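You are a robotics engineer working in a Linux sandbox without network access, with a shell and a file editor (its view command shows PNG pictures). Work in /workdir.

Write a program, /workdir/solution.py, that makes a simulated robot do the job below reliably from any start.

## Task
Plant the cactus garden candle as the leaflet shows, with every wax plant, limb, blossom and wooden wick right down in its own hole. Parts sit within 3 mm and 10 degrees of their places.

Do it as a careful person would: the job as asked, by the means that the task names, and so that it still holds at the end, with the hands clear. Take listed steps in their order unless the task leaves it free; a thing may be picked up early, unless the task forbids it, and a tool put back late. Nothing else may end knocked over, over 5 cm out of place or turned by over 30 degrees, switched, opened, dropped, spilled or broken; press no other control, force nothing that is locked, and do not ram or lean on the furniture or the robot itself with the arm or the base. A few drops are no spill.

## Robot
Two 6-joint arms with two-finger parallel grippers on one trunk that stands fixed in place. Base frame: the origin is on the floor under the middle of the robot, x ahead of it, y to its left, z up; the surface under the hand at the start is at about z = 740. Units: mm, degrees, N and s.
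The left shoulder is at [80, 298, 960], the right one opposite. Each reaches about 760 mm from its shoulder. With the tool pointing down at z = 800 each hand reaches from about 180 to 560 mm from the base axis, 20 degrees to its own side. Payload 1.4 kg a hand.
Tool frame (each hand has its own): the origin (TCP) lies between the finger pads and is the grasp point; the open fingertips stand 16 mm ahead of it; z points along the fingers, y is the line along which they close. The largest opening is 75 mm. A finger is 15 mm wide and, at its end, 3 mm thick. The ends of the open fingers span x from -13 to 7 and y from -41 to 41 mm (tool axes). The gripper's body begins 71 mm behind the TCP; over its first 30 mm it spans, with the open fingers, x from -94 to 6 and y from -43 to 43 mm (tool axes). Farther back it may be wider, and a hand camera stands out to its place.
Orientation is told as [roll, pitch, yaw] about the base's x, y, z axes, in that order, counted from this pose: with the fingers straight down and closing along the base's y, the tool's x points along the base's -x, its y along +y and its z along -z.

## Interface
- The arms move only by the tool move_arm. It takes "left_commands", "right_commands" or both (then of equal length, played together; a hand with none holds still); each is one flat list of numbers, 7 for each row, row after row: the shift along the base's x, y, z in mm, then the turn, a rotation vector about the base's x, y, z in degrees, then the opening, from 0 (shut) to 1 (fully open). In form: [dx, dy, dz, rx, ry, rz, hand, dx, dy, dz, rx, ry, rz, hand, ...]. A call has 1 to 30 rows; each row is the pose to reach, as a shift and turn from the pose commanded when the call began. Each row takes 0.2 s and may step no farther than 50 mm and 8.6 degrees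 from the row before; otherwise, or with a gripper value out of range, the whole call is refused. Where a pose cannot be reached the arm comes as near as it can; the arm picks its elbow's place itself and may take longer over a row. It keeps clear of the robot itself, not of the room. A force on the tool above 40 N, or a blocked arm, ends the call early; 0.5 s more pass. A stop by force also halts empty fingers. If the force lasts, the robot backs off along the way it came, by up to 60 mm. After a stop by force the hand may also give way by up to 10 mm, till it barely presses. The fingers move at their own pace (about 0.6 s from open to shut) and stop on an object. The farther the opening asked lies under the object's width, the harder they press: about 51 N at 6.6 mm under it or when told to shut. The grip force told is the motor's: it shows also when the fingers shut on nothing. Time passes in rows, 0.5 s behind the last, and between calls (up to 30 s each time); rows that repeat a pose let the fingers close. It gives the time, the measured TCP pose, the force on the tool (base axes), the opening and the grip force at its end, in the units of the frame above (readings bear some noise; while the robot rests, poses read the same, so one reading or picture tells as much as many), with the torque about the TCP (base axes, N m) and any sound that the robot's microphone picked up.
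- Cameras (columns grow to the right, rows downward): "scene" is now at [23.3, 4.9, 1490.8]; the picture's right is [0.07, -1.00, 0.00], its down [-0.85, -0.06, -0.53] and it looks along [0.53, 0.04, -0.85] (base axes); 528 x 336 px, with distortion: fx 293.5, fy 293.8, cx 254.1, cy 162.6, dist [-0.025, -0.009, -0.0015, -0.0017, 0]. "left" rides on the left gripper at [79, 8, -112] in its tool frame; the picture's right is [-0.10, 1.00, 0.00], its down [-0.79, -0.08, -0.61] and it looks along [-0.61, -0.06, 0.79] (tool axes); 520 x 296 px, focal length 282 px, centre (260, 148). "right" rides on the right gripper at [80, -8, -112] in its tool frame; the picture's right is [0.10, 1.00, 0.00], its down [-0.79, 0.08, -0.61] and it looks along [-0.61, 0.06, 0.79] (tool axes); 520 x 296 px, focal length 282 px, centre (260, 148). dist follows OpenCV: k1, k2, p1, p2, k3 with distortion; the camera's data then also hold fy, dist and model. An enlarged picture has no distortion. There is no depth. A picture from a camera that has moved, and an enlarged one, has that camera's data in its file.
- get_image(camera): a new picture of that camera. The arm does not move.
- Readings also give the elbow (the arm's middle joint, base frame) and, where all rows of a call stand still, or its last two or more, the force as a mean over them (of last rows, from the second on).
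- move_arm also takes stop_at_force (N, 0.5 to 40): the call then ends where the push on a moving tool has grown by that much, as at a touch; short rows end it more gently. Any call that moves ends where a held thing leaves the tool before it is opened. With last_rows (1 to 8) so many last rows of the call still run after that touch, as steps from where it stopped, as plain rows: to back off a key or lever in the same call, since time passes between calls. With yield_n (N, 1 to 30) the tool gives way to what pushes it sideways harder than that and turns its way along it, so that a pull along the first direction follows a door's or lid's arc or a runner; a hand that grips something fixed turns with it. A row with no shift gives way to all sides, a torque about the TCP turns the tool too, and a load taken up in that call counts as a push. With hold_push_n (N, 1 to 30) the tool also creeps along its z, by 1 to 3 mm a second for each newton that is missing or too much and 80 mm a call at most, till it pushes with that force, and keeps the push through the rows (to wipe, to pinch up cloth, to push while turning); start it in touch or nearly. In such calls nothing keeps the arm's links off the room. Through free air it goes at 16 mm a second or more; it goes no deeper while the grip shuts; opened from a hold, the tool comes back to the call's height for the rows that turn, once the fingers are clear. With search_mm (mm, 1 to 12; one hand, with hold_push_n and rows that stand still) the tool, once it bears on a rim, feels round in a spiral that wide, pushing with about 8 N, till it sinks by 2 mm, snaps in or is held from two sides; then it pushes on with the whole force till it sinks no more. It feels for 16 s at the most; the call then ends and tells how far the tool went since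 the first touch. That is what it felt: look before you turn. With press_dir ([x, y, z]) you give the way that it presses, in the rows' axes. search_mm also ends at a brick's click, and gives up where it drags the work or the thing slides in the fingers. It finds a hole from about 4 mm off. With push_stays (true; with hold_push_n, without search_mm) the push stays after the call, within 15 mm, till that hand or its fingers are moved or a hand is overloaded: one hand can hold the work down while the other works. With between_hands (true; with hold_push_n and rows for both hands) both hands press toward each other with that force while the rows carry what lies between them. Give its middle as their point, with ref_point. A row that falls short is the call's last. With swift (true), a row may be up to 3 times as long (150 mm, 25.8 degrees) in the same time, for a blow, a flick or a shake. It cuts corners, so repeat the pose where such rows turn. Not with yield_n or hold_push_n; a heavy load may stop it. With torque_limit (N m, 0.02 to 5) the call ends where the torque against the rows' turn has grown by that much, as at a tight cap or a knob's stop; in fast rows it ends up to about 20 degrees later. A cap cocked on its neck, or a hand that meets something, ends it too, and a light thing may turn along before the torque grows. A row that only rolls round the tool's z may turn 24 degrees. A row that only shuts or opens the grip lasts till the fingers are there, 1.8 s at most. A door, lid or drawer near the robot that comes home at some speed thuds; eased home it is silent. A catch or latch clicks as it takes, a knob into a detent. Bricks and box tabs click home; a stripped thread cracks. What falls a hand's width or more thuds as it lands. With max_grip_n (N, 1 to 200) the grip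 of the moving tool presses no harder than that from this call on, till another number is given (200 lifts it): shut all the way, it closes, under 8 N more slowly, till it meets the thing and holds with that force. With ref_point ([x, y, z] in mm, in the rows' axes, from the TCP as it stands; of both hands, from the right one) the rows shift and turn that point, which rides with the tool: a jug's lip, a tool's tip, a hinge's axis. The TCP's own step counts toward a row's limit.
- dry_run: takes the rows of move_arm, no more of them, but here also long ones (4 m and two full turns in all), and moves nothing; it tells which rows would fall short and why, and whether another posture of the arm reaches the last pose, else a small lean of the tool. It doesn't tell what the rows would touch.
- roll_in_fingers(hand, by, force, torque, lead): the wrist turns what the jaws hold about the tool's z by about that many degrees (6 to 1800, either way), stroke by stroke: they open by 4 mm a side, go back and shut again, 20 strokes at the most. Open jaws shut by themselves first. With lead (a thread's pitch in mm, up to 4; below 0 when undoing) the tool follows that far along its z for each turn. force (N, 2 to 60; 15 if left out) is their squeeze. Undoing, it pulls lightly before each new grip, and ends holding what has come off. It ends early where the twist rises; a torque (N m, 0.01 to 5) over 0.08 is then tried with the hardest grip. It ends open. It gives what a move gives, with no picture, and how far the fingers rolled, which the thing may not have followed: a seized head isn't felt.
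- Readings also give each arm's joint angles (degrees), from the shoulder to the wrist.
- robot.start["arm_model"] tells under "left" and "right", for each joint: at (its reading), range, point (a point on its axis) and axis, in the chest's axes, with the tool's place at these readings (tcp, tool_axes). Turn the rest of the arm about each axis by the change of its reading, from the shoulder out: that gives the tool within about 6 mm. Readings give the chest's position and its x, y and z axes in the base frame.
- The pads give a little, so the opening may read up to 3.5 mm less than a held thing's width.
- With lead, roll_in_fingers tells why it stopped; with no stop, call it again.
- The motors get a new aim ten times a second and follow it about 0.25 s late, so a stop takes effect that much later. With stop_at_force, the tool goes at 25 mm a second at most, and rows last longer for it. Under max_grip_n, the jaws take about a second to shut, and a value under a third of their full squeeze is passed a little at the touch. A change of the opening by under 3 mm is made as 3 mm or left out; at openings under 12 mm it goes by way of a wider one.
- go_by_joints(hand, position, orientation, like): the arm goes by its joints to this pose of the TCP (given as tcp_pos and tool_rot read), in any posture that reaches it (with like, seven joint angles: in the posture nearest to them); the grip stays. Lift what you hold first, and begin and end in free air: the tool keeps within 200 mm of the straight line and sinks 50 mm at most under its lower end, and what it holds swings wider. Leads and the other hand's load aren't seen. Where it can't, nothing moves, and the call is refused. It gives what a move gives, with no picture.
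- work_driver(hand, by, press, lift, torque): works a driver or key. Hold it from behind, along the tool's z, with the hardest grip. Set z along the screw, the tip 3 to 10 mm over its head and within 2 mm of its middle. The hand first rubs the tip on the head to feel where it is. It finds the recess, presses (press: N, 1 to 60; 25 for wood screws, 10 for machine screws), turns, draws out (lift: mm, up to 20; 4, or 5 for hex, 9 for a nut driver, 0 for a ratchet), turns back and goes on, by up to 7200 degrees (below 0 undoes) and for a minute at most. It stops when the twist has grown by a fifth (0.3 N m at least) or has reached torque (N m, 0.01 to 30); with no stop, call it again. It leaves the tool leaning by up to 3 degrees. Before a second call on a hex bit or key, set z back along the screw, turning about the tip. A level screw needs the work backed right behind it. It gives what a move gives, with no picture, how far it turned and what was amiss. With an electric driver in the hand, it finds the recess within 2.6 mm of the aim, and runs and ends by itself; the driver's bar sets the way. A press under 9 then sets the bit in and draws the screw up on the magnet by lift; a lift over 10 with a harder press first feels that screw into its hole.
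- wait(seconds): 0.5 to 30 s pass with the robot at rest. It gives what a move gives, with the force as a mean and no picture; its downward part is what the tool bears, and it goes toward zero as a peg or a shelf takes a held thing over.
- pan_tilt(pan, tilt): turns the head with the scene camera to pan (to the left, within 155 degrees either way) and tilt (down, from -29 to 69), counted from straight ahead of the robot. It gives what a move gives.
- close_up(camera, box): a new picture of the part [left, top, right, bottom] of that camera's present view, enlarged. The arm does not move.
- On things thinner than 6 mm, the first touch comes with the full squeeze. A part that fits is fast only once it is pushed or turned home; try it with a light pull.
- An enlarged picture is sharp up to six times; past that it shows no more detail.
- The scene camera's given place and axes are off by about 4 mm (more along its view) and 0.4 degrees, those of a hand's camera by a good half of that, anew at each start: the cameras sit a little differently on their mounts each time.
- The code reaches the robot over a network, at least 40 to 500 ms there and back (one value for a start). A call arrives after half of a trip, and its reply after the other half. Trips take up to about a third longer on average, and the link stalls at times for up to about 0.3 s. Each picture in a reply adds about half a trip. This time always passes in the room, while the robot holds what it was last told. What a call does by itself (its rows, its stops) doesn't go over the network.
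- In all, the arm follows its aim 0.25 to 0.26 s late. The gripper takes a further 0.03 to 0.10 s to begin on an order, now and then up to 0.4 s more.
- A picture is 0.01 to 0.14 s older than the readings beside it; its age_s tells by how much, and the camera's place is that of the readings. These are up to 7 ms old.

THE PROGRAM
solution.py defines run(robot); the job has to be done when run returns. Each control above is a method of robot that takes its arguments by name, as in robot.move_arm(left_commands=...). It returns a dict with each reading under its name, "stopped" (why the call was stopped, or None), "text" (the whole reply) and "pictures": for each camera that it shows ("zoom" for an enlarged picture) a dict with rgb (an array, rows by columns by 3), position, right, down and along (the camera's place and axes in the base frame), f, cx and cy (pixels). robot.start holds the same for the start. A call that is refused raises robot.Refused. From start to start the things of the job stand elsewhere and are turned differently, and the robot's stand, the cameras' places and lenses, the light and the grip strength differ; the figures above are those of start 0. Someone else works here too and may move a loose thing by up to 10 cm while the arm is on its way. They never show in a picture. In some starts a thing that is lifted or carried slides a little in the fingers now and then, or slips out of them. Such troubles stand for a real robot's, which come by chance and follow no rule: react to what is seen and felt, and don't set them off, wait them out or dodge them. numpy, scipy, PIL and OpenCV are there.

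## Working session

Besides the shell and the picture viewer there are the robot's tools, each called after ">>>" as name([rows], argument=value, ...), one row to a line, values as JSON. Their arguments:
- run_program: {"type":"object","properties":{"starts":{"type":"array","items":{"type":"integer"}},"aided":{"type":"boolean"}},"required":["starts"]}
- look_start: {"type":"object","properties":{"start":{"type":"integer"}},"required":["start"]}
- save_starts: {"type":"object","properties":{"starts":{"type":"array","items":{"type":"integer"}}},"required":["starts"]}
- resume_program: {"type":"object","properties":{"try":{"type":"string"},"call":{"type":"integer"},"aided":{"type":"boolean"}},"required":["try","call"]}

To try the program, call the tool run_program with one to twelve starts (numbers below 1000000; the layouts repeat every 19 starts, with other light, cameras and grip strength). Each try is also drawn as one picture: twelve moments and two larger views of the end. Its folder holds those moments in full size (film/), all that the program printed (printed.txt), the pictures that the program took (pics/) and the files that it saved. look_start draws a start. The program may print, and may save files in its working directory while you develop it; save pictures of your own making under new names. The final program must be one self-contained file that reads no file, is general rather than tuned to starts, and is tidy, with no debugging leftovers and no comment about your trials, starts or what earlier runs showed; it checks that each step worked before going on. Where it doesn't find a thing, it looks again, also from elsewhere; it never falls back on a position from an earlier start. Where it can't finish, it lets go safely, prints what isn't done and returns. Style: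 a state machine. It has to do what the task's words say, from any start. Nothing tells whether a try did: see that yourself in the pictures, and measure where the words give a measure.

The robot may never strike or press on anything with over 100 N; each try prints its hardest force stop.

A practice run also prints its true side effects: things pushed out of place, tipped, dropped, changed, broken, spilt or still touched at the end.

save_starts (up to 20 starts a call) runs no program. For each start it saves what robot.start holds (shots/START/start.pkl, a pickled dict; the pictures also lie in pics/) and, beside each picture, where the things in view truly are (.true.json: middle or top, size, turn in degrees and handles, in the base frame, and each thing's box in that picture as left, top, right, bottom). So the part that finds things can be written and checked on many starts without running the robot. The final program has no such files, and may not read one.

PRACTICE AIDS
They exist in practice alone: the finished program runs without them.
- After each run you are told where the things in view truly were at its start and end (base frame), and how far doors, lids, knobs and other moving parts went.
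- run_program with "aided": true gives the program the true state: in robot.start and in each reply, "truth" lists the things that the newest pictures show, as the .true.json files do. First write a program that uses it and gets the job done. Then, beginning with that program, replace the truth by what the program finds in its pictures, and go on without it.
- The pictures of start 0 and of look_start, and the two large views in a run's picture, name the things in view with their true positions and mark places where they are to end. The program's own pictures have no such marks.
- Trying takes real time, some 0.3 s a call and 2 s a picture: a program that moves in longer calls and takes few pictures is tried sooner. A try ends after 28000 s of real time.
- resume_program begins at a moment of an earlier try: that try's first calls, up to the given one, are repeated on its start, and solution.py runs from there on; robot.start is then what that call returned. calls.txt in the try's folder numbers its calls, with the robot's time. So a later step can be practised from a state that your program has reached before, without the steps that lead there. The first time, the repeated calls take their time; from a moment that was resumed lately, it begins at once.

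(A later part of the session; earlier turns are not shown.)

```bash
cd /workdir; wc src/*.py; cat src/80_job.py
```

```text
    14     42    354 src/00_head.py
   128    677   4712 src/10_kin.py
    21    224   1571 src/20_board.py
   108    852   5685 src/25_shapes.py
    36    269   1771 src/26_gripper.py
   141    864   6834 src/28_terrain.py
   229   1491  11442 src/30_view.py
   424   3182  24274 src/35_fit.py
   416   2438  20882 src/50_robot.py
   380   2609  21958 src/60_room.py
    92    700   4862 src/65_grasps.py
   237   1674  14456 src/70_plan.py
    44    254   2063 src/75_goals.py
   298   1329  13298 src/80_job.py
    45    152   2263 src/dev1.py
    33    112   1839 src/dev2.py
    51    223   3424 src/dev3.py
   124    570   8530 src/dev4.py
    36    131   1788 src/dev5.py
     5     17    121 src/head.py
   119    650   4461 src/kin.py
  2981  18460 156588 total


GRIP_FORCE = 20.0
# How many troubles are put up with: in one hold of a part, over one goal, and in all.
MISSES, ATTEMPTS, PATIENCE = 7, 12, 80
# Pushes in newtons and sways in millimetres with which a peg finds its hole, and then goes down in it.
SEEKING = (1.5, 0), (0.8, 2.5), (0.8, 4), (1.0, 5.5)
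SINKING = (1.5, 0), (1.5, 0), (1.5, 2), (2.5, 3)


def peg_length(part):
    return -SOLIDS[part.kind][0].corners[:, 2].min()


class Job:
    """The state machine. Each state is a method that gives the next one.

    A part goes pick, check_hold, plan_on, (hand_over,) line_up, insert, release; set_down ends a hold that
    leads nowhere. take_stock and choose come between the parts, and recover follows on every Trouble.
    """

    def __init__(self, robot):
        self.room, self.goals = Room(robot), leaflet_goals()
        self.goal, self.part, self.way, self.grasp = None, None, None, None
        self.ready, self.inspected = False, False
        self.plans, self.misses, self.troubles = 0, 0, 0

    def run(self):
        state = self.get_ready
        while state and self.troubles < PATIENCE + 4:
            try:
                state = state()
            except (Trouble, self.room.link.robot.Refused, ValueError, cv2.error) as trouble:
                print(f"{self.part or 'Getting ready'}: {trouble}")
                self.troubles += 1 if self.ready else PATIENCE // 4
                state = self.recover
        for goal in self.goals:
            if not goal.part:
                print(f"Not done: the {goal.name} is not planted.")

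    # -- states
    def get_ready(self):
        for hand in self.room.hands:
            hand.grip(FULL_OPENING)
            hand.travel([PARKING[hand.name]])
        self.room.find_board()
        for hand in self.room.hands:
            self.room.calibrate(hand)
            self.room.go(hand, PARKING[hand.name])
        self.ready = True
        return self.take_stock

    def take_stock(self):
        self.room.park()
        self.room.audit()
        self.room.sockets = [(goal.name, goal.poses()[0][0]) for goal in self.goals if goal.carrier and goal.ready()]
        self.room.survey()
        for goal in self.goals:
            if goal.part and not goal.holds(goal.part.pose, 6, 20):
                goal.part = None
            if not goal.part:
                goal.part = next((part for part in self.candidates(goal) if goal.holds(part.pose, 2, 7)), None)
        return self.choose

    def choose(self):
        waiting = [goal for goal in self.goals if not goal.part and goal.ready() and goal.failures < ATTEMPTS]
        if self.troubles >= PATIENCE or self.inspected and not waiting:
            return self.finish
        if not waiting:
            return self.inspect
        self.goal = min(waiting, key=lambda goal: (goal.step, goal.failures // 3))
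        for plan in (Planner.from_rest, Planner.rescue):
            ways = [(plan(self.planner(part)), part) for part in self.candidates(self.goal)]
            self.way, self.part = min(ways, key=lambda entry: entry[0].cost, default=(Way(), None))
            if self.way.hand:
                return self.pick
        self.goal.failures += 3
        for part in self.candidates(self.goal):
            part.doubtful = True
        return self.take_stock

    def pick(self):
        self.plans, self.misses, self.inspected = 0, 0, False
        self.seize(self.way.hand, self.way.grasp, self.way.width)
        self.withdraw()
        return self.check_hold

    def check_hold(self):
        hand = self.holder()
        if hand.slipped():
            raise Trouble("it has slipped")
        for movers, shift, turn, least in (([], 1.2, 3, 0.04), ([hand.other], 2, 7, 0)):
            if self.refit_held(self.room.observe(self.part.points(), self.part, movers), shift, turn, least=least):
                return self.plan_on
        self.misses += 1
        raise Trouble("it is not seen in the fingers")

    def plan_on(self):
        hand, planner, self.way = self.holder(), self.planner(self.part), Way()
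        self.plans += 1
        if self.plans < 8 and self.misses < 4:
            self.way = planner.from_hand(hand, self.grasp)
        if not self.way.hand:
            self.goal.failures += 1
            self.way = planner.to_stand(hand) if self.plans < 12 else Way()
        if not self.way.hand:
            return self.set_down
        return self.hand_over if self.way.target is None else self.line_up

    def hand_over(self):
        giver = self.holder()
        self.room.go(giver, self.way.meeting)
        self.seize(giver.other, self.way.next_grasp, self.way.next_width)
        self.let_go(giver)
        return self.check_hold

    def line_up(self):
        hand, planned = self.holder(), self.holder().hold
        self.room.go(hand, hand.solve(self.tool_over(LIFT))[0])
        hand.creep(self.tool_over(peg_length(self.part) + 9), 6 * UP, fresh=True)
        views = []
        for _ in range(4):
            views += self.look_at_seat([hand.other], views)
            self.find_seat(views)
            if sum(view.hand is hand.other and view.slack < 1 for view in views) > 1:
                break
        if not self.refit_held(views, 1.8, 3, pegs=True):
            raise Trouble("it is not seen over its hole")
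        if same_place(self.part.kind, hand.hold, planned, 6, 8):
            return self.insert
        self.withdraw()
        return self.plan_on

    def insert(self):
        hand, seat, peg = self.holder(), self.way.target, peg_length(self.part)
        for _ in range(3):
            if np.linalg.norm(hand.creep(self.tool_over(peg + 3), 6 * UP)[:2]) < 0.9:
                break
        hand.creep_on(self.tool_over(peg - 2))
        for force, sway in SEEKING[self.part.kind == "wick":]:
            hand.press(self.tool_over(np.clip(self.height(), peg - 2, peg)), seat[:3, 3], force, sway)
            if self.height() < peg - 3:
                break
        for force, sway in SINKING if self.height() < peg - 1.5 else ():
            hand.press(self.tool_over(max(self.height() - 4, 0)), seat[:3, 3], force, sway)
            if self.height() < 1.6 or np.linalg.norm(self.part.pose[:2, 3] - seat[:2, 3]) > 3.5:
                break
        hand.press(self.tool_over(max(self.height(), 0)), seat[:3, 3], 0.5)
        seen = abs(self.height()) < 5.5 and any(self.refit_held(self.look_at_seat(movers), 1.2, 3) for movers in ([], [hand.other]))
        if not same_place(self.part.kind, self.part.pose, seat, 5.5 if seen else 2.8, 15):
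            self.withdraw()
            raise Trouble("it has not gone into its hole")
        return self.release

    def release(self):
        self.let_go(self.holder())
        if not self.room.sits(self.part, self.way.target):
            raise Trouble("it is not seen to sit in its hole")
        if self.goal.holds(self.part.pose, 3, 10):
            self.goal.part = self.part
            print(f"{self.part}: planted")
        else:
            self.goal.failures += 0.5
        return self.take_stock

    def set_down(self):
        hand = self.holder()
        self.way = self.planner(self.part).laying(hand)
        self.room.go(hand, hand.solve(self.tool_over(LIFT))[0])
        hand.creep(self.tool_over(6), 6 * UP, fresh=True)
        hand.creep_on(self.tool_over(-1))
        self.let_go(hand)
        self.part.doubtful = True
        return self.take_stock

    def inspect(self):
        self.inspected = True
        self.room.observe(np.array([0, 0, WAX + 20]) + CROSS * [50, 110, 20], None, self.room.hands, 30)
        for goal in self.goals:
            if goal.part and not self.room.sits(goal.part, goal.part.pose):
                goal.part, goal.failures = None, goal.failures + 1
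        return self.take_stock

    def finish(self):
        self.room.park()

    def recover(self):
        if not self.ready:
            return self.get_ready if self.troubles < PATIENCE else None
        if self.goal:
            self.goal.failures += 1
        self.misses += 1
        self.room.link.call("wait", seconds=1.0)
        hand = self.holder()
        if hand and hand.slipped():
            self.misses = MISSES
            if hand.tool()[2, 3] < RIM + 15 or hand.read("finger_gap") < 1.2 and self.part.kind != "wick":
                self.part.pose = None
                self.let_go(hand)
        for hand in sorted(self.room.hands, key=lambda hand: hand.part is not None):
            if hand.room(hand.joints()[None], self.room.terrain())[0] < 2:
                self.withdraw() if hand.part else self.let_go(hand)
        if not self.holder():
            return self.take_stock
        return self.check_hold if self.misses < MISSES and self.troubles < PATIENCE else self.set_down

    # -- what the states share
    def holder(self):
        return next((hand for hand in self.room.hands if hand.part), None)

    def candidates(self, goal):
        return [part for part in self.room.lying() if str(part) == goal.name and all(other.part is not part for other in self.goals)]

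    def planner(self, part):
        return Planner(self.room, part, self.goal.poses(), int(self.goal.failures))

    def tool_over(self, height):
        return shifted(self.way.target, height * UP) @ inverse(self.holder().hold)

    def height(self):
        return self.part.pose[2, 3] - self.way.target[2, 3]

    def look_at_seat(self, movers, before=()):
        points = np.vstack([self.part.points(), apply(self.way.target, np.repeat(CROSS * [25, 25, 0], 4, axis=0))])
        peg = apply(self.part.pose, [(0, 0, -depth) for depth in (3, 5, 7, 9)])
        mouth = apply(self.way.target, 4 * CROSS[[0, 1, 3, 4]] + UP)
        return self.room.observe(points, self.part, movers, 18, np.vstack([peg, mouth]), before)

    def find_seat(self, views):
        """Mends the views by the hole, or the views and the seat by the part that it is on."""
        X = self.way.target[:3, 3]
        if not self.goal.carrier or not self.goal.holds(self.way.target, 3, 10):
            for view in views:
                if view.slack > 0.7:
                    miss = find_hole(view, PEGS[self.part.kind], self.way.target, self.part.body())
                    if miss is not None:
                        view.mend(miss, 0.4)
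        else:
            carrier = self.goal.carrier.part
            before = carrier.pose
            carrier.doubtful = not self.room.refit(carrier, views, 0.3, np.array([1, 1, 2]), about=frame(p=before[:3, 3]), loose=False)
            if carrier.doubtful:
                self.misses += 1
                raise Trouble(f"the {carrier} is not seen")
            self.way.target = shifted(self.way.target, apply(carrier.pose @ inverse(before), X) - X)

    def refit_held(self, views, shift, turn, **options):
        hand = self.holder()
        about = frame(hand.tool()[:3, :3], apply(hand.tool(), [0, 0, 8]))
        slack = min([view.slack for view in views if view.hand is hand], default=2.0)
        return self.room.refit(self.part, views, np.array([shift, slack + 0.5, shift]), np.array([0.4, 1, 0.4]) * turn,
                               4 + 0.8 * turn, about, **options)

    def seize(self, hand, grasp, width):
        """Closes a hand on the part, unless that is not seen where it was thought to be."""
        room, part, before = self.room, self.part, self.part.pose
        hand.grip(opened(width, TAKING))
        room.go(hand, hand.solve(backed(part.pose @ grasp, STANDOFF))[0])
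        tool = part.pose @ grasp
        start = -10 * tool[:3, 2]
        hand.creep(backed(tool, STANDOFF - 10), start, fresh=True)
        views = room.observe(part.points(), part)
        found = self.refit_held(views, 1.2, 2.5) if hand.other.part else room.refit(part, views, np.array([1, 1, 0.5]), 1.5)
        if not found or not same_place(part.kind, part.pose, before, 7, 12):
            hand.glide(start)
            part.doubtful = not hand.other.part
            raise Trouble("it is not seen before the fingers")
        tool = frame(tool[:3, :3], (part.pose @ grasp)[:3, 3])
        for _ in range(3):
            if np.linalg.norm(hand.creep(tool, start)) < 1.5:
                break
        hand.grip(0, max_grip_n=GRIP_FORCE)
        hand.width = width
        if hand.slipped() or hand.read("finger_gap") > width + 2.5:
            self.let_go(hand)
            part.doubtful = not hand.other.part
            raise Trouble("the fingers have not closed on it")
        self.grasp = inverse(part.pose) @ tool
        hand.part, hand.hold = part, inverse(self.grasp)
        hand.carry()

    def withdraw(self):
        if not self.holder().withdraw(self.room.terrain()):
            self.let_go(self.holder())
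            self.part.doubtful = True
            raise Trouble("it sticks")

    def let_go(self, hand):
        """Opens a hand as far as there is room, and draws it back along its fingers."""
        openings = np.maximum(opened(hand.width, np.array([LEAVING, 5.5, 8, 11, 15])), hand.opening)
        clear = hand.room(np.array([hand.joints()] * len(openings)), self.room.terrain(), 0, openings) > 0
        hand.part = None
        hand.grip(openings[max(np.argmin(np.append(clear, False)) - 1, 0)])
        hand.glide(-STANDOFF * hand.tool()[:3, 2])


def run(robot):
    Job(robot).run()
```

```bash
cd /workdir; awk '/^line_up @402/,/^choose/' runs/044_start83/trace.txt | cut -c1-420 | head -90; sed -n 400,445p runs/044_start83/calls.txt | cut -c1-200
```

```text
line_up @402 t480 cpu92 cost 0.9 lean 32 to [ 30.   5. 783.]
    r creep [1.7 1.3 2.6] gap  F [-0.7, 0.0, -0.9]
   refit#10 green trunk True agree 0.51 clash 0.01 spill 0.00 moved [-0.6 -0.5  1.1] [-0.4 -1.3 -0.1] l(0.4)[-0.1  0.3] r(0.4)[ 0.1 -0.2] s(1.0)[-0.3 -0.4] l(0.4)[-0.1  0.3]
insert @415 t499 cpu92 
    r creep [-0.2  0.4  0.5] gap  F [1.2, 1.4, -0.5]
    press 1.5 0 part at [-0.4  0.1  1.7] F [1.2, 1.2, -0.6]
    press 1.5 0 part at [-0.2  0.1 -0.6] F [0.4, 1.5, 1.2]
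    press 0.5 0 part at [ 0.   0.  -0.3] F [1.2, 1.6, 0.7]
   refit#11 green trunk True agree 0.46 clash 0.00 spill 0.00 moved [ 2.6  0.1 -0.9] [ 0.2 -1.8  0.6] l(0.3)[-0.   0.1] r(0.4)[ 0.1 -0.1] s(1.0)[0.2 0. ]
release @424 t510 cpu93 
   refit#12 green trunk False agree 0.20 clash 0.09 spill 0.01 moved [ 0.5 -0.  10.3] [ 2.1 -4.8  2.4] l(0.3)[-0.4 -0.4] r(0.4)[0.2 1.9] s(1.0)[3.7 2. ]
   refit#13 green trunk False agree 0.07 clash 0.55 spill 0.01 moved [0.3 0.7 0.6] [ -5.2   4.9 -15.2] l(0.4)[0.3 0.7] r(0.4)[ 0.2 -0.1]
   TROUBLE it is not seen to sit in its hole
recover @438 t524 cpu94 
take_stock @439 t527 cpu94 
   !! None ['heard: thud, thud']
   holes 12.0 shift 0.0
   identify green [-274.  178.  761.] []
   identify green [-268. -164.  761.] []
   identify green [-270.  151.  761.] []
choose @572 t682 cpu99 
400 481.6 s get_image
401 481.9 s close_up
402 482.2 s close_up
403 482.8 s dry_run
404 486.9 s move_arm
405 487.1 s dry_run
406 491.8 s move_arm
407 494.5 s move_arm
408 494.8 s dry_run
409 498.9 s move_arm
410 499.0 s get_image
411 499.4 s close_up
412 499.6 s get_image
413 499.9 s close_up
414 500.2 s close_up
415 500.6 s close_up
416 503.7 s move_arm
417 505.4 s move_arm
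418 507.1 s move_arm
419 508.8 s move_arm
420 510.5 s move_arm
421 510.7 s close_up
422 510.9 s get_image
423 511.2 s close_up
424 511.5 s close_up
425 513.0 s move_arm
426 516.0 s move_arm
427 516.2 s close_up
428 516.5 s get_image
429 516.8 s close_up
430 517.0 s close_up
431 517.8 s dry_run
432 521.9 s move_arm
433 522.4 s dry_run
434 524.3 s move_arm
435 524.4 s get_image
436 524.7 s close_up
437 525.0 s get_image
438 525.3 s close_up
439 527.2 s wait
440 527.4 s dry_run
441 530.5 s move_arm
442 531.6 s move_arm
443 531.8 s dry_run
444 536.5 s move_arm
445 537.8 s move_arm
```

```bash
cd /workdir; cat tmp/f.py | head -60; python tmp/f.py 044_start83 10 11 12 13
```

```text
exec(open('tmp/lib.py').read())
def loadfit(run,k):
    F=pickle.load(open(f'runs/{run}/fits/{k:03d}.pkl','rb')); V=[]
    for d in F['views']:
        d=dict(d); d['rgb']=cv2.imdecode(d['rgb'],1); v=asview(d); v.robot=list(zip(ROBOT_SOLIDS,v.robot_poses)); V.append(v)
    r=Room.__new__(Room); r.parts=[Part(*e) for e in KIT]; r.hands=[]; r.leaflet=[(LEAFLET[0],F['leaflet'])]
    for p,e in zip(r.parts,F['parts']): p.pose=e[2]
    return F,V,r,r.parts[F['part']]
def show(run,k,n=300,extra=None,rad=None):
    F,V,r,p=loadfit(run,k); ims=[]
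    for v,s in zip(V,F['shifts']):
        X=apply(F['after'],MIDDLES[p.kind]); sight=r.sight(v,p,p.middle())
        im=draw(v,[]); im=tint(v,sight,im) if TINT else im
        v.pose=shifted(v.pose,-v.pose[:3,:2]@s)
        im=draw(v,[(s_,F['after']) for s_ in SOLIDS[p.kind]],(0,255,255),im)
        im=crop(im,v,X,rad or SIZES[p.kind]/2+6,n); cv2.putText(im,'%d %s'%(k,str(v.hand)[0]),(3,14),0,0.5,(0,0,255),1); ims.append(im)
    return ims
TINT=True
if __name__=='__main__':
    ims=[]
    for a in sys.argv[2:]:
        if a=='-': TINT=False
        else: ims+=show(sys.argv[1],int(a))
    c=min(len(ims),4); ims+=[np.zeros_like(ims[0])]*(-len(ims)%c)
    cv2.imwrite('tmp/o.png',np.vstack([np.hstack(ims[i:i+c]) for i in range(0,len(ims),c)]))
```

View /workdir/tmp/o.png

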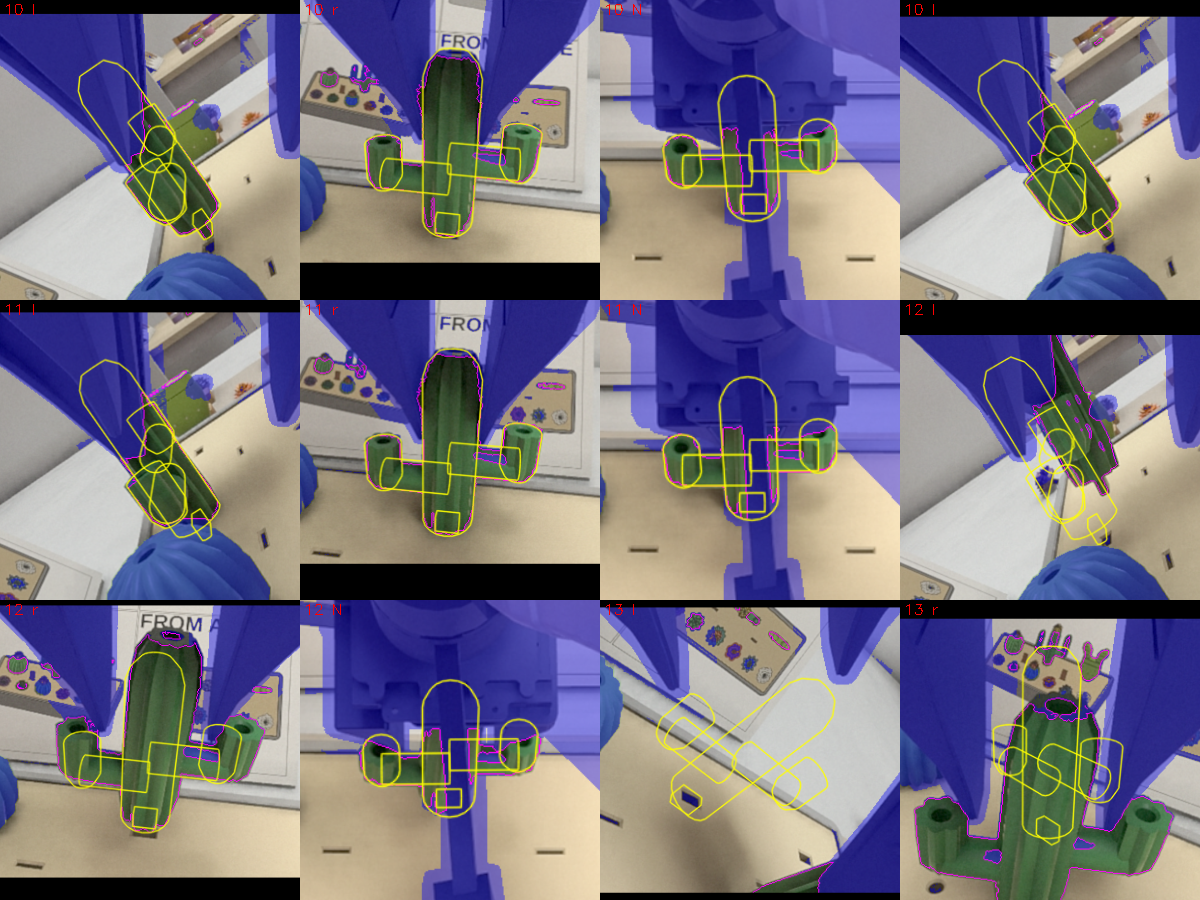

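```bash
cd /workdir; cat src/65_grasps.py src/26_gripper.py src/25_shapes.py
```

```text
# ------------------------------------------------------------------- grasps
def pinch(z, width, flaw=0.0, yaw=90, tilt=0, x=0.0):
    """A place on a part where the fingers can close: its middle, its line, its width, and what speaks against it."""
    return np.array([x, 0, z]), (axis_turn(2, yaw) @ axis_turn(1, tilt))[:, 0], width, flaw


PEG_PINCH = pinch(-4.5, 6, 1.5)
PINCHES = {
    "large barrel": [pinch(15.5, 49.5, abs(tilt) / 15, tilt=tilt) for tilt in (0, -20, 20, -40, 40)] + [PEG_PINCH],
    "small barrel": [pinch(11.5, 37.2, abs(tilt) / 15, tilt=tilt) for tilt in (0, -20, 20, -40, 40)] + [PEG_PINCH],
    "trunk": ([pinch(z, 25.4, abs(z - 45) / 30, yaw) for z in (7, 12, 28, 42, 51, 56, 63, 71) for yaw in range(0, 180, 30)]
              + [pinch(z, 53.2, 0.8, 0, x=x) for x, z in ((-14, 21), (14, 49))]
              + [pinch(z, 17, 2, yaw, x=x) for x, z in ((-32, 34), (32, 46)) for yaw in range(0, 180, 45)]),
    "large pad": [pinch(z, 14) for z in (18, 31, 44)] + [pinch(z, 48, 0.6, 0) for z in (30, 42)],
    "small pad": ([pinch(z, 10.4, abs(z - 17) / 12, x=0.31 * z) for z in (10, 17, 25)]
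                  + [pinch(z, 24, 2.5, 0, 15, 0.31 * z) for z in (15, 20)]),
    "wick": [pinch(z, width, flaw, yaw) for z in (-6, 0, 6, 12, 18) for width, flaw, yaw in ((2, 0, 90), (12, 0.8, 0))],
    "arm": [pinch(z, 17, abs(z - 14) / 15) for z in (6, 13, 19)] + [PEG_PINCH],
    "blossom": [pinch(4.5, 22.5), pinch(5.5, 22.5, 0.4), PEG_PINCH],
    "leafy rosette": [pinch(7.5, 31), PEG_PINCH],
    "pale rosette": [pinch(7.5, 31), PEG_PINCH],
    "plump rosette": [pinch(6.5, 31), PEG_PINCH],
    "rose": [pinch(9.5, 31), PEG_PINCH],
}
# Where a pinch may lie on the finger pads, as x and z of the tool, and what speaks against it.
BITES = [(-1, 7, 0.0), (0, 10, 0.4), (1.5, 11.5, 1.1), (2.5, 12.5, 2.2)]
TAKING, LEAVING, LEAST_OPENING = 7.0, 3.5, 13.0
CRAMP = np.array([np.inf, 2.5, 1.2, 0.5, 0.0])


def opened(width, more):
    return np.clip(width + more, LEAST_OPENING, FULL_OPENING)


def backed(tools, distance):
    return shifted(tools, -distance * tools[..., :3, 2])


def spins_of(kind):
    return SPINS[36 if SYMMETRY[kind] == 36 else 1]


class Grasps:
    """Frames of the tool in a part's frame, each with the width between the fingers and a cost."""

    def __init__(self, tools, widths, costs):
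        self.tools, self.widths, self.costs = np.array(tools), np.array(widths, float), np.array(costs, float)

    def __len__(self):
        return len(self.costs)

    def dearer(self, more):
        """Those that are still possible with some more cost."""
        costs = self.costs + more
        return Grasps(*(values[np.isfinite(costs)] for values in (self.tools, self.widths, costs)))


def fitting(kind, grasps):
    """The grasps in which the gripper keeps clear of the part itself, also on its way in."""
    clear, body = np.ones(len(grasps), bool), [(solid, np.eye(4)) for solid in SOLIDS[kind]]
    for more, distance in ((3, 0), (TAKING, 8), (TAKING, 16), (TAKING, 26)):
        for rows in np.array_split(np.flatnonzero(clear), len(clear) // 500 + 1):
            points, _ = gripper_points("left", grasps.widths[rows] + more)
            clear[rows] = room_from(apply(backed(grasps.tools[rows], distance), points), 0, body) > 0
    return grasps.dearer(np.where(clear, 0, np.inf))


@cache
def grasps_of(kind):
    """All usual grasps of a kind of part, apart from the turns of a round one about its axis."""
    found = []
    for middle, line, width, flaw in PINCHES[kind]:
        for y in (line,) if SYMMETRY[kind] == 36 else (line, -line):
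            z = unit(y * y[2] - UP)
            turns = np.column_stack([np.cross(y, z), y, z]) @ axis_turn(1, np.arange(0, 360, 7.5))
            found += [(frame(R, middle - R @ [x, 0, depth]), width, flaw + risk)
                      for R in turns for x, depth, risk in BITES[:2 if SIZES[kind] > 70 else None]]
    return fitting(kind, Grasps(*zip(*found)))


def odd_grasps(kind, pose, chance, count=60000):
    """Grasps at random near the pinches of a part at a pose: askew, off their middles, and out to the fingers' ends."""
    k = chance.integers(len(PINCHES[kind]), size=count)
    middles, lines, widths, flaws = (np.array(values)[k] for values in zip(*PINCHES[kind]))
    heading, lean, roll, depth, off = chance.uniform((-90, 0, -130, 7, -3), (90, 75, 130, 14.5, 3), (count, 5)).T
    R = pose[:3, :3].T @ tool_turn(heading, lean, roll)
    cos = np.abs(np.einsum("ni,sij,nj->ns", R[..., 1], spins_of(kind)[:, :3, :3], lines, optimize=True)).max(1)
    skew = np.degrees(np.arccos(cos.clip(0, 1)))
    tools = frame(R, middles + np.outer(off, UP) - R[..., 0] * (depth[:, None] / 2 - 4.5) - R[..., 2] * depth[:, None])
    return Grasps(tools, widths, flaws).dearer(np.where(skew < 25, skew / 8 + np.abs(off) / 2 + (depth / 3.5 - 2) ** 2, np.inf))


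# ------------------------------------------------------ the robot's outline
# A body is a list of solids with their frames.
def loft(*sections):
    """A solid through rectangles, each given as z, its two x and its two y."""
    return Solid([(x, y, z, 0.15) for z, xs, ys in sections for x in xs for y in ys])


def finger(side):
    """The pieces of one finger in the tool's frame, with the gripper shut."""
    rows = [(16, (-4, 5.5), (0, 2)), (14, (-6.5, 6.7), (0, 2.4)), (-10, (-28, 6.7), (0.6, 6.8)),
            (-35, (-52, 6.7), (2.5, 15)), (-58, (-92, 6.7), (4, 26)), (-71, (-92, 6.7), (4, 26))]
    rows = [(z, xs, side * np.array(ys)) for z, xs, ys in rows]
    return [loft(*rows[:3]), loft(*rows[2:4]), loft(*rows[3:])]


def housing(side):
    """The gripper's case, its motor, and the camera on its stalk."""
    camera = frame(axis_turn(1, -37.6) @ axis_turn(2, 6 * side), [79.5, 8 * side, -112])
    stalk = (8 * side - 6, 8 * side + 6)
    return [block((-94, 6), (-43, 43), (-101, -71)), loft((-100, (-80, -8), (-36, 36)), (-205, (-80, -8), (-36, 36))),
            Solid(apply(camera, block((-12, 12), (-12, 12), (-23, 1)).corners)), block((-10, 85), stalk, (-130, -105))]


FINGERS = {side: finger(side) for side in (1, -1)}
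HOUSING = {hand: housing(side) for hand, side in SIDE.items()}
LINKS = [block((-45, 45), (-42, 42), (-50, 305)),
         loft((-38, (-45, 275), (-35, 35)), (35, (-55, 275), (-35, 35)), (80, (-30, 70), (-40, 40))),
         block((-30, 108), (-34, 34), (-34, 86))]
SHOULDER = block((-58, 58), (-58, 58), (-80, 45))


def gripper(hand, tool, opening):
    return ([(solid, tool @ frame(p=[0, side * opening / 2, 0])) for side in FINGERS for solid in FINGERS[side]]
            + [(solid, tool) for solid in HOUSING[hand]])


# --------------------------------------------------------------- the parts
# A part's frame has its origin on the top of its peg and z along its axis.
class Solid:
    """A convex body. Each corner may tell how far the true outline strays from it."""

    def __init__(self, points):
        points = np.asarray(points, float)
        hull = ConvexHull(points[:, :3])
        self.corners = points[hull.vertices, :3]
        self.stray = points[hull.vertices, 3] if points.shape[1] > 3 else np.zeros(len(hull.vertices))
        self.faces = points[hull.simplices, :3]
        self.planes = np.unique(hull.equations.round(4), axis=0)


def ring(z, rx, stray=0.2, ry=None, x=0.0):
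    a = np.arange(20) * np.pi / 10
    return np.c_[x + rx * np.cos(a), (ry or rx) * np.sin(a), np.full(20, z), np.full(20, stray)]


def turned(*profile, x=0.0):
    """A round body from rows of height, radius and, if it is ragged, stray."""
    return Solid(np.vstack([ring(*row, x=x) for row in profile]))


def block(xs, ys, zs, stray=0.15):
    return Solid([(x, y, z, stray) for x in xs for y in ys for z in zs])


def round_peg(stray=0.12):
    return turned((1, 3, stray), (-8, 3, stray), (-9, 2, stray))


def flat_peg(width, thickness):
    return Solid([(sx * (width / 2 - cut), sy * (thickness / 2 - cut), z, 0.15)
                  for sx in (-1, 1) for sy in (-1, 1) for z, cut in ((1, 0), (-8, 0), (-9, 1))])


def branch(x, z):
    across = np.vstack([ring(end, 7.3, 0.4) for end in (0, x)])[:, [2, 1, 0, 3]] + [0, 0, z - 17, 0]
    return [Solid(across), turned((z - 23, 6, 0.6), (z - 18, 8.5, 0.4), (z, 8.5, 0.3), x=x)]


def rosette(*head, stray=0.2):
    return [round_peg(stray), turned((0, 10.5, stray), (1.5, 13, stray), (3.5, 13, stray)),
            turned(*[(z, radius, 1) for z, radius in head])]


LEAVES = (4.5, 13.7), (7.5, 15.6), (12, 13.3), (17.5, 4.5)
SOLIDS = {
    "large barrel": [round_peg(), turned(*[(z, radius, 0.5) for z, radius in (
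        (0, 17), (4, 21.7), (10, 24.4), (17, 24.7), (23, 23.6), (28, 21.3), (33, 16.3), (38, 5.5))])],
    "small barrel": [round_peg(), turned(*[(z, radius, 0.5) for z, radius in (
        (0, 12.8), (3, 16.4), (8, 18.3), (14, 18.6), (21, 16.2), (25, 11.5), (28, 5.5))])],
    "trunk": [flat_peg(12, 5), turned((0, 12.7, 0.4), (76, 12.7, 0.4), (82, 10.8, 0.4), (87, 6.5, 0.4)),
              *branch(-32, 41), *branch(32, 53)],
    "large pad": [flat_peg(12, 5), Solid(np.vstack(
        [ring(z, rx, 0.6, ry) for z, rx, ry in ((0, 10, 5), (8, 16.5, 6.3), (18, 21.5, 7), (33, 24, 7))]
        + [ring(z, 6.8, 0.3, x=x) for z in (43, 52.6) for x in (-16, 16)]))],
    "small pad": [flat_peg(8, 4), Solid(np.vstack(
        [ring(z, rx, 0.3, ry, x) for z, rx, ry, x in ((0, 6, 3.6, 0), (7, 9.4, 4.6, 2), (16, 12.2, 5.2, 5.1),
                                                     (26, 10.6, 4.8, 7.8), (32.4, 4.4, 2.8, 9.8))]))],
    "wick": [block((-6, 6), (-1, 1), (-11, 23), 0.4)],
    "arm": [round_peg(), turned((0, 8.4, 0.3), (21, 8.5, 0.3), (27, 7.1, 0.3), (31, 3.8, 0.3))],
    "blossom": [round_peg(), turned((0, 7), (1.3, 9.3), (2.5, 9.3)),
                turned((3, 11, 0.8), (6, 10.5, 0.8), (11, 5.7, 0.8), (13, 2, 0.8))],
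    "leafy rosette": rosette(*LEAVES),
    "pale rosette": rosette(*LEAVES, stray=3),
    "plump rosette": rosette((3, 14), (6, 15.4), (12, 11.4), (18, 4)),
    "rose": rosette((5, 13), (10, 15.4), (15, 11.9), (18, 5)),
}
SOLE = turned((0, 10.5), (1.5, 13))
# The radii of the smooth undersides of parts that are rough above.
SOLES = {"large barrel": 14, "small barrel": 10, "blossom": 8} | {kind: 11.5 for kind in SOLIDS if "rose" in kind}
# The heights and radii of balls that come close to the ribbed parts.
BALLS = {"large barrel": (15.5, 23.5), "small barrel": (11.5, 17.7)}
MIDDLES = {kind: np.array([0, 0, max(solid.corners[:, 2].max() for solid in solids) / 2 - 3]) for kind, solids in SOLIDS.items()}
PEG_MIDDLE = np.array([0, 0, -5.0])
# In how many turns about its axis a part looks the same; a round one counts 36.
SYMMETRY = {kind: 36 for kind in SOLIDS} | {"trunk": 1, "small pad": 1, "large pad": 2, "wick": 2}
SPINS = {count: frame(axis_turn(2, np.arange(count) * 360 / count)) for count in (1, 2, 36)}
SIZES = {kind: np.linalg.norm(np.ptp(np.vstack([solid.corners for solid in solids]), axis=0)) for kind, solids in SOLIDS.items()}
PEGS = {kind: ROUND for kind in SOLIDS} | {"trunk": WIDE_SLOT, "large pad": WIDE_SLOT, "small pad": SHORT_SLOT, "wick": THIN_SLOT}
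# The poses in which a part can sit in the trough or in a stand.
SEATS = {kind: np.array([frame(axis_turn(2, yaw + turn), at) for at, size, yaw in HOLES if size == PEGS[kind]
                         for turn in ((0, 180) if SYMMETRY[kind] == 1 else (0,))]) for kind in SOLIDS}


def attitudes(spins):
    """Turns of a part in steps of about 30 degrees, with so many degrees of spin about its axis."""
    return [axis_turn(2, heading) @ axis_turn(1, tilt) @ axis_turn(2, spin)
            for tilt, headings in ((0, 1), (30, 8), (50, 12), (90, 16), (135, 10), (180, 1))
            for heading in np.arange(headings) * 360 / headings for spin in range(0, spins, 30)]


ATTITUDES = {1: attitudes(360), 2: attitudes(180), 36: attitudes(1)}


def unlike(kind, A, B):
    """Degrees between two turns of a part, as far as they can be told apart."""
    traces = np.einsum("ij,nji->n", A.T @ B, SPINS[SYMMETRY[kind]][:, :3, :3])
    cos = A[:, 2] @ B[:, 2] if SYMMETRY[kind] > 2 else (traces.max() - 1) / 2
    return np.degrees(np.arccos(np.clip(cos, -1, 1)))


def same_place(kind, A, B, distance, degrees):
    return np.linalg.norm(A[:3, 3] - B[:3, 3]) < distance and unlike(kind, A[:3, :3], B[:3, :3]) < degrees
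```

```bash
cd /workdir; cat src/50_robot.py
```

```text
# ---------------------------------------------------------------- the robot
FRICTION = np.array([0.15, 0.4, 0.3, 0.25, 0.25, 0.2])
# The joints' stiffness in N mm for each square degree.
STIFFNESS = np.array([80, 80, 80, 20, 10, 10]) * 1000 * np.radians(1) ** 2
FULL_OPENING, STANDOFF, LIFT = 75.0, 38.0, 32.0
LEVERS = np.array([11, 11, 8, 5, 3.5, 2.5])


class Trouble(Exception):
    """A step did not go as planned."""


class Link:
    """The line to the robot. It keeps the latest readings and the board's place."""

    def __init__(self, robot):
        self.robot, self.readings = robot, dict(robot.start)
        self.tools = {hand: read_pose(self.readings, hand) for hand in SIDE}
        self.base = np.eye(4)
        self.free = np.ones(len(MARKS), bool)

    def call(self, name, **arguments):
        reply = getattr(self.robot, name)(**arguments)
        self.readings.update(reply)
        self.tools.update({hand: read_pose(reply, hand) for hand in SIDE if hand + "_tcp_pos" in reply})
        return reply

    def enlarge(self, camera, wide, middle, zoom):
        half = wide.size / 2 / np.clip(zoom, 1, 6)
        middle = np.clip(middle, half, wide.size - half)
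        box = [float(v) for v in (*(middle - half), *(middle + half))]
        picture = self.call("close_up", camera=camera, box=box)["pictures"]["zoom"]
        return View(picture, wide.pose @ inverse(wide.given) @ given_pose(picture), wide.cast)


class Head:
    """The scene camera."""

    def __init__(self, link):
        self.link = link
        self.calibration = Calibration(self.cameras, [8, 8, 6, 0.8, 0.8, 0.8], [0.2, 0.2, 0.2, 0.01, 0.01, 0.01])
        self.wide = None

    def cameras(self, given, errors):
        T = self.link.base @ given
        return frame(twist(errors)[..., :3, :3] @ T[:3, :3], T[:3, 3] + errors[..., :3])

    def turn(self, pan, tilt):
        self.link.call("pan_tilt", pan=pan, tilt=tilt)
        picture = self.link.call("get_image", camera="scene")["pictures"]["scene"]
        self.wide = View(picture, given_pose(picture))

    def look(self, X, zoom, learn=False):
        self.wide.pose = self.cameras(self.wide.given, self.calibration.errors)
        view = self.link.enlarge("scene", self.wide, self.wide.project(X), zoom)
        if learn:
            self.calibration.learn(view.given, view, self.link.free)
            view.pose = self.cameras(view.given, self.calibration.errors)
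        return view


def tool_of_camera(R, mount, ray, X, distance):
    """Tool frames of the turns R whose camera has X on a ray of its own."""
    return frame(R, X - R @ (mount[:3, 3] + distance * mount[:3, :3] @ ray))


def fall_risk(X):
    """Grows with the height of places, and as they near the table's front edge."""
    return (-170 - X[..., 0]).clip(0) + 0.3 * (X[..., 2] - 880).clip(0)


def in_sight(camera, X, share):
    """Whether a place lies within a share of the field of a hand's camera."""
    Y = apply(inverse(camera), X)
    return (np.abs(Y[:2]) < share * Y[2] * np.array([0.92, 0.52])).all()


class Hand:
    """An arm with its gripper and camera. Frames are true ones, joints are as read."""

    def __init__(self, link, name):
        self.link, self.name, self.other = link, name, None
        self.aim, self.opening = self.joints(), FULL_OPENING
        self.part, self.hold, self.width = None, None, 0.0
        self.wide, self.cast, self.slack = None, 0j, 2.0
        self.lag, self.side, self.play = np.zeros(6), np.ones(6), np.zeros(18)
        self.mount = self.given_mount = inverse(link.tools[name]) @ given_pose(link.readings["pictures"][name])
        self.root = frame(p=[60, 300 * SIDE[name], 960])
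        self.calibration = Calibration(self.cameras,
                                       [2, 2, 2, 2.5, 2.5, 3, 8, 8, 4, 0.7, 1.2, 1] + [0.3] * 6,
                                       [0.12, 0.08, 0.1, 0.18, 0.18, 0.12] + [0] * 12)

    def read(self, what):
        return self.link.readings[f"{self.name}_{what}"]

    def joints(self):
        return backward(self.name, self.link.tools[self.name])[0]

    def trailing(self):
        """How far the tool lies from its aim."""
        return apart(forward(self.name, self.aim), self.link.tools[self.name])[0]

    def base(self, errors):
        return self.link.base @ self.root @ twist(errors[..., 6:12]) @ inverse(self.root)

    def errors(self):
        """The arm's lasting errors, and those that the last pictures showed in its present posture."""
        return self.calibration.errors + self.play

    def frames(self, q, errors=None):
        errors = self.errors() if errors is None else errors
        return self.base(errors) @ np.array(links(self.name, q + errors[..., :6]))

    def cameras(self, q, errors=None):
        errors = self.errors() if errors is None else errors
        return self.frames(q, errors)[-1] @ twist(errors[..., 12:]) @ self.mount

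    def tool(self):
        return self.frames(self.joints())[-1]

    def body(self):
        frames = self.frames(self.joints())
        return list(zip(LINKS, frames)) + gripper(self.name, frames[-1], self.read("finger_gap"))

    def carry(self):
        """Keeps the pose of a held part up with the tool."""
        if self.part:
            self.part.pose = self.tool() @ self.hold

    def slipped(self):
        """Whether the fingers have shut farther than their grasp allows."""
        return self.read("finger_gap") < 0.6 * self.width - 2

    def mend(self, shift, slack):
        """Takes in that the tool truly lies by a shift from where it was thought to be, within a slack."""
        self.play[6:9] += shift @ self.link.base[:3, :3]
        self.slack = min(self.slack, slack)
        self.wide.pose = shifted(self.wide.pose, shift)
        self.carry()

    def in_view(self):
        """The solids of the gripper that its own camera can see."""
        return gripper(self.name, self.tool(), self.read("finger_gap"))[:7]

    def solve(self, T):
        """Joints for true tool frames, and the degrees that they keep from their ends."""
        errors = self.errors()
        q, margin = backward(self.name, inverse(self.base(errors)) @ T)
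        q = q - errors[:6]
        return q, np.minimum(margin, np.minimum(q - LOW, HIGH - q).min(-1))

    def room(self, q, terrain, least=0, opening=None, body=None):
        """The tiers of margin that rows of joints keep from the terrain, the arm itself, and a body.

        Left to itself, it takes the gripper as it is, with its load, and the other arm for the body.
        """
        frames, (points, needs) = self.frames(q), gripper_points(self.name, self.opening if opening is None else opening)
        if opening is None and self.part:
            cloud = PART_CLOUDS[self.part.kind]
            points, needs = np.vstack([points, apply(self.hold, cloud.points)]), np.r_[needs, cloud.needs]
        if body is None:
            body = self.other.body() + (self.other.part.body() if self.other.part not in (None, self.part) else [])
        X, needs = apply(frames[-1], points), np.maximum(needs, np.reshape(least, (-1, 1))) + np.zeros((len(q), 1), int)
        tiers = terrain.room(X, needs)
        clear = tiers > 0
        frames, X, needs = frames[:, clear], X[clear], needs[clear]
        upper, *lower = [apply(T, cloud.points) for T, cloud in zip(frames, LINK_CLOUDS)]
        lower = np.concatenate(lower, axis=1)
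        itself = np.minimum(room_from(apply(inverse(frames[0]), X), 5, [(LINKS[0], np.eye(4))]),
                            room_from(X, 5, [(SHOULDER, self.link.base @ self.root)]))
        itself[(np.abs(upper[..., 1]) > WALLS).any(1)] = 0
        tiers[clear] = np.min([tiers[clear], 2 * itself, terrain.room(lower, np.array(5)), room_from(X, needs, body),
                               room_from(np.concatenate([upper, lower], axis=1), 5, body)], axis=0)
        return tiers

    def aloof(self, q):
        """Whether rows of joints leave the other arm room to work."""
        *frames, tools = self.frames(q)
        X = [apply(T, cloud.points) for T, cloud in zip(frames, LINK_CLOUDS)]
        X.append(apply(tools, gripper_points(self.name, self.opening)[0]))
        return room_from(np.concatenate(X, axis=1), 9, self.other.body()) > 0

    def route(self, goal, terrain):
        """A short and clear path of joints to the goal that the robot accepts, or None.

        It leads through stations: first a few over and behind its ends, then ever more that are strewn about.
        """
        def cost(a, b):
            length = np.linalg.norm((b - a) * LEVERS)
            q = np.linspace(a, b, int(length / 8) + 2)
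            places = self.frames(q)[-1][:, :3, 3]
            from_ends = cdist(places, ends[:, :3, 3])
            tiers = self.room(q, terrain, (from_ends.min(1) / 7).astype(int).clip(0, 4))
            if (tiers[from_ends[:, 0] > 20] == 0).any():
                return np.inf
            risks = 0.3 * (835 - places[:, 2]).clip(0) + (0.3 * fall_risk(places) if self.part else 0)
            return 25 + length + (np.array([400, 80, 30, 6, 0])[tiers] + risks).sum()

        if self.room(goal[None], terrain)[0] == 0:
            return None
        ends, chance = self.frames(np.array([self.aim, goal]))[-1], np.random.default_rng(0)
        ways = (25 * UP, 55 * UP, 100 * UP, -40 * ends[:, :3, 2], 30 * UP - 80 * ends[:, :3, 2])
        q, margin = self.solve(np.concatenate([shifted(ends, way) for way in ways]))
        stations, known, refusals = np.vstack([self.aim, goal, q[margin > 2]]), {}, 0
        for count in (0, 150, 500):
            if count:
                spreads = chance.uniform(5, 50, (count, 1)) * [0.8, 0.6, 0.6, 1, 1, 1]
                q = np.clip(self.aim + chance.random((count, 1)).round(1) * (goal - self.aim)
                            + spreads * chance.normal(size=(count, 6)), LOW + 8, HIGH - 8)
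                stations = np.vstack([stations, q[self.room(q, terrain, 4) > 1]])
            costs = 25 + cdist(stations * LEVERS, stations * LEVERS)
            far = costs > np.sort(costs, axis=1)[:, :13][:, -1:]
            costs[far & far.T] = np.inf
            for (i, j), value in known.items():
                costs[i, j] = value
            while len(known) < 150 + count and refusals < 8:
                before, path = dijkstra(costs, indices=0, return_predecessors=True)[1], [1]
                while path[0] > 0:
                    path.insert(0, before[path[0]])
                if path[0] < 0:
                    break
                legs = list(zip(path, path[1:]))
                new = [leg for leg in legs if leg not in known]
                if not new and self.accepts(self.rows(stations[path[1:]])):
                    return list(stations[path[1:]])
                refusals += not new
                leg = (new or [max(legs, key=known.get)])[-1]
                costs[leg] = known[leg] = cost(*stations[list(leg)]) if new else np.inf
        return None

    def commands(self, rows):
        origin, numbers, turn = forward(self.name, self.aim), [], np.zeros(3)
        for T in forward(self.name, np.array(rows)):
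            short = np.degrees(rotvec(T[:3, :3] @ origin[:3, :3].T))
            turn = min(short, short - 360 * unit(short + 1e-9), key=lambda v: np.linalg.norm(v - turn))
            numbers += [*(T[:3, 3] - origin[:3, 3]), *turn, self.opening / FULL_OPENING]
        return {self.name + "_commands": [float(v) for v in numbers]}

    def accepts(self, rows):
        try:
            reply = self.link.call("dry_run", **self.commands(rows[::-(len(rows) // 30 + 1)][:30][::-1]))
        except self.link.robot.Refused:
            return False
        return "fall short" not in reply["text"]

    def send(self, rows, **options):
        """Plays rows of joints; raises Trouble if the arm does not get through them."""
        self.wide, self.slack = None, max(self.slack, 1.0)
        for batch in np.split(np.array(rows), range(30, len(rows), 30)):
            reply = self.link.call("move_arm", **self.commands(batch), **options)
            short = re.search(r"out of reach.*?row (\d+)", reply["text"])
            self.aim = self.joints() if reply["stopped"] else batch[int(short[1]) - 1 if short else -1]
            self.carry()
            if reply["stopped"] or short:
                self.anchor()
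                raise Trouble(f"the {self.name} arm did not get through: {reply['stopped'] or 'out of reach'}")

    def anchor(self):
        """Has the robot aim at the pose that it measures, with the elbow bent the usual way."""
        q, like = self.joints(), list(self.read("joint angles"))
        like[3] = max(like[3], float(LOW[2]))
        with suppress(self.link.robot.Refused):
            self.link.call("go_by_joints", hand=self.name, position=self.read("tcp_pos"),
                           orientation=self.read("tool_rot"), like=like)
            self.aim = q

    def rows(self, path, step=44.0):
        """Divides a path of joints into rows that the robot accepts."""
        rows = [self.aim]
        for goal in np.clip(path, LOW, HIGH):
            count = 1
            while True:
                piece = np.linspace(rows[-1], goal, count + 1)
                frames = forward(self.name, piece)
                if all(d < step and a < 8 for d, a in map(apart, frames, frames[1:])):
                    break
                count += 1 + count // 6
            rows += list(piece[1:])
        return rows[1:]

    def travel(self, path):
        """Follows a path at speed, and eases into its corners and its end."""
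        eased = []
        for start, goal in zip([self.aim] + path, path):
            length = max(np.linalg.norm((goal - start) * LEVERS), 1)
            eased += [goal + (start - goal) * rest / length for rest in (24, 7, 0) if rest < length]
        self.lag, self.play, self.slack = np.zeros(6), np.zeros(18), 2.0
        self.send(self.rows(eased))
        if self.trailing() > 6.5:
            self.anchor()
            self.send(self.rows(path[-1:]))

    def reach(self, goal, terrain):
        """Goes to some joints if there is a clear way."""
        path = self.route(goal, terrain) if np.abs(goal - self.aim).max() > 0.5 else []
        if path:
            self.travel(path)
        return path is not None

    def glide(self, shift, step=4.0):
        """Shifts the tool along a straight line, each joint led by as much as its friction holds it back."""
        start, count = self.joints(), int(np.linalg.norm(shift) / step) + 1
        line, margins = self.solve(shifted(np.array([self.tool()] * (count + 1)), np.linspace(0, shift, count + 1)))
        line = line[np.minimum.accumulate(margins) > 0]
        if len(line) > 1:
            lag = np.where(np.abs(line[-1] - start) > 0.15, np.sign(line[-1] - start) * FRICTION, self.aim - start)
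            self.send(self.rows([(self.aim + start + lag) / 2, *(line + lag)]))

    def withdraw(self, terrain):
        """Takes a load out of a cramped place: up, or if that way is not clear, back along the fingers.

        A peg that sticks in its hole is worked loose, since a hard pull would drag the board. It tells whether the load came.
        """
        start, at = self.tool(), self.part.pose[:3, 3]
        self.glide(12 * UP)
        for force in (1, 2, 3, 0):
            if self.tool()[2, 3] > start[2, 3] + 6.5 or self.trailing() < 7:
                break
            self.press(shifted(start, 10 * bool(force) * UP), at, -force, force)
        else:
            return False
        tool = self.tool()
        ways = np.array([(LIFT - 12) * UP, -STANDOFF * tool[:3, 2]])
        self.glide(ways[(self.room(self.solve(shifted(np.array([tool] * 2), ways))[0], terrain) > 0).argmax()])
        return True

    def creep(self, T, start, fresh=False):
        """Comes to T slowly from the shift `start`, each joint turning one known way, so that its friction repeats.

        It learns from each try, and gives the shift that is left.
        """
        goal, margin = self.solve(T)
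        if margin < 0:
            raise Trouble(f"the {self.name} arm does not reach there")
        back = self.solve(shifted(T, start))[0] - goal
        if fresh:
            self.side = np.sign(np.where(np.abs(back) > 0.12, back, self.joints() - goal + 1e-9))
            self.lag = -self.side * FRICTION
        shares = (1, 1, 0.7, 0.5, 0.35, 0.25, 0.17, 0.1, 0.05, 0)
        self.send(self.rows([goal + self.lag + share * (back + 3 * self.side * FRICTION) for share in shares]))
        self.lag += 0.85 * np.clip(goal - self.joints(), -0.5, 0.5)
        return T[:3, 3] - self.tool()[:3, 3]

    def creep_on(self, T):
        """Goes on from a creep to T, as slowly and with the same lead."""
        count = int(apart(T, self.tool())[0] / 1.2) + 2
        self.send(self.rows(np.linspace(self.aim, self.solve(T)[0] + self.lag, count + 1)[1:]))

    def press(self, T, at, force, sway=0.0):
        """Aims at T and presses down through the place `at`, which circles and turns to and fro by `sway` mm and degrees."""
        share = np.linspace(0, 1, 30 if sway else 5)
        swell, angle = sway * np.sqrt(np.sin(np.pi * share).clip(0)), 2 * np.pi * share
        turns = axis_turn(2, swell * np.sin(2 * angle))
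        circle = swell[:, None] * np.c_[np.cos(3 * angle), np.sin(3 * angle), 0 * angle]
        q = self.solve(T)[0]
        levers = (apply(self.frames(q + np.eye(6))[-1] @ inverse(T), at)[:, 2] - at[2])
        rows = self.solve(frame(turns, at + circle - turns @ at) @ T)[0] - force * levers / STIFFNESS
        self.send(self.rows(rows + np.outer((1 - 5 * share).clip(0, 0.75), self.aim - rows[0])))

    def grip(self, opening, **options):
        if opening != self.opening:
            self.opening = float(opening)
            self.send([self.aim], **options)

    def look(self):
        """A wide picture. The holes that it shows correct the places of the camera and the tool."""
        for _ in range(4):
            picture, before = self.link.call("get_image", camera=self.name)["pictures"][self.name], self.link.tools[self.name]
            self.link.tools[self.name] = given_pose(picture) @ inverse(self.given_mount)
            if apart(before, self.link.tools[self.name])[0] < 1:
                break
        q = self.joints()
        self.wide = View(picture, self.cameras(q), self.cast)
        errors, marks = self.calibration.learn(q, self.wide, self.link.free)
        if marks:
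            self.play, self.slack = errors - self.calibration.errors, 0.4
        self.wide.pose = self.cameras(q)
        self.carry()

    def zoom(self, X, radius):
        zoom = self.wide.size[1] / 2 / (radius * self.wide.scale(X))
        view = self.link.enlarge(self.name, self.wide, self.wide.project(X), zoom)
        view.hand, view.slack = self, self.slack * max(np.linalg.norm(X - view.eye) / 300, 1)
        return view

    def find_fingers(self, views):
        """Learns where the camera truly sits, from what stays dark in like views before several grounds."""
        tool, gap = self.tool(), self.read("finger_gap")
        view, body = views[-1], gripper(self.name, np.eye(4), gap)
        tips = [Solid(apply(pose, solid.corners)) for solid, pose in (body[0], body[3])]
        near = silhouette(view, [(solid, tool) for solid in tips], 5)
        rest = silhouette(view, [(solid, tool @ pose) for solid, pose in body[1:3] + body[4:]], 2)
        grey = cv2.GaussianBlur(np.max([view.rgb.max(2) for view in views], axis=0), (0, 0), 0.6)
        dark = grey < cv2.threshold(grey[near], 0, 1, cv2.THRESH_OTSU)[0]
        view.slack = 0.01
        fit = Fit(tips, [Sight(view, dark & near, ~dark, rest)], tool, tool, [3, 3, 3, 0.05, 0.05, 0.05], 4)
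        if fit.clash < 0.03:
            self.mount = inverse(fit.pose) @ tool @ self.mount

    def lookouts(self, X, distances):
        """Joints from which the camera faces X, with the camera's frames."""
        heading, lean, roll = np.meshgrid(np.arange(-135, 136, 15), np.arange(-12, 100, 11), (-80, -40, 0, 40, 80))
        R = tool_turn(heading.ravel(), lean.ravel(), roll.ravel())
        tools = np.concatenate([tool_of_camera(R, self.mount, unit(np.array([0, down, 1])), X, distance)
                                for down in (0, -0.3) for distance in distances])
        q, margin = self.solve(tools)
        good = (margin > 10) & (np.abs(q[:, 4]) < 70) & (tools[:, 2, 3] > TABLE + 50)
        return q[good], tools[good] @ self.mount

    def marks_in_view(self, cameras):
        Y = apply(inverse(cameras), MARKS[self.link.free])
        steep = (cameras[:, None, 2, 3] - MARKS[self.link.free, 2]) > 0.28 * np.linalg.norm(Y, axis=-1)
        return (steep & (np.abs(Y[..., :2]) < Y[..., 2:] * [0.88, 0.5]).all(-1) & (Y[..., 2] < 520)
                & ((Y[..., 1] < -0.1 * Y[..., 2]) | (np.abs(Y[..., 0]) < 0.2 * Y[..., 2]))).sum(1)
```

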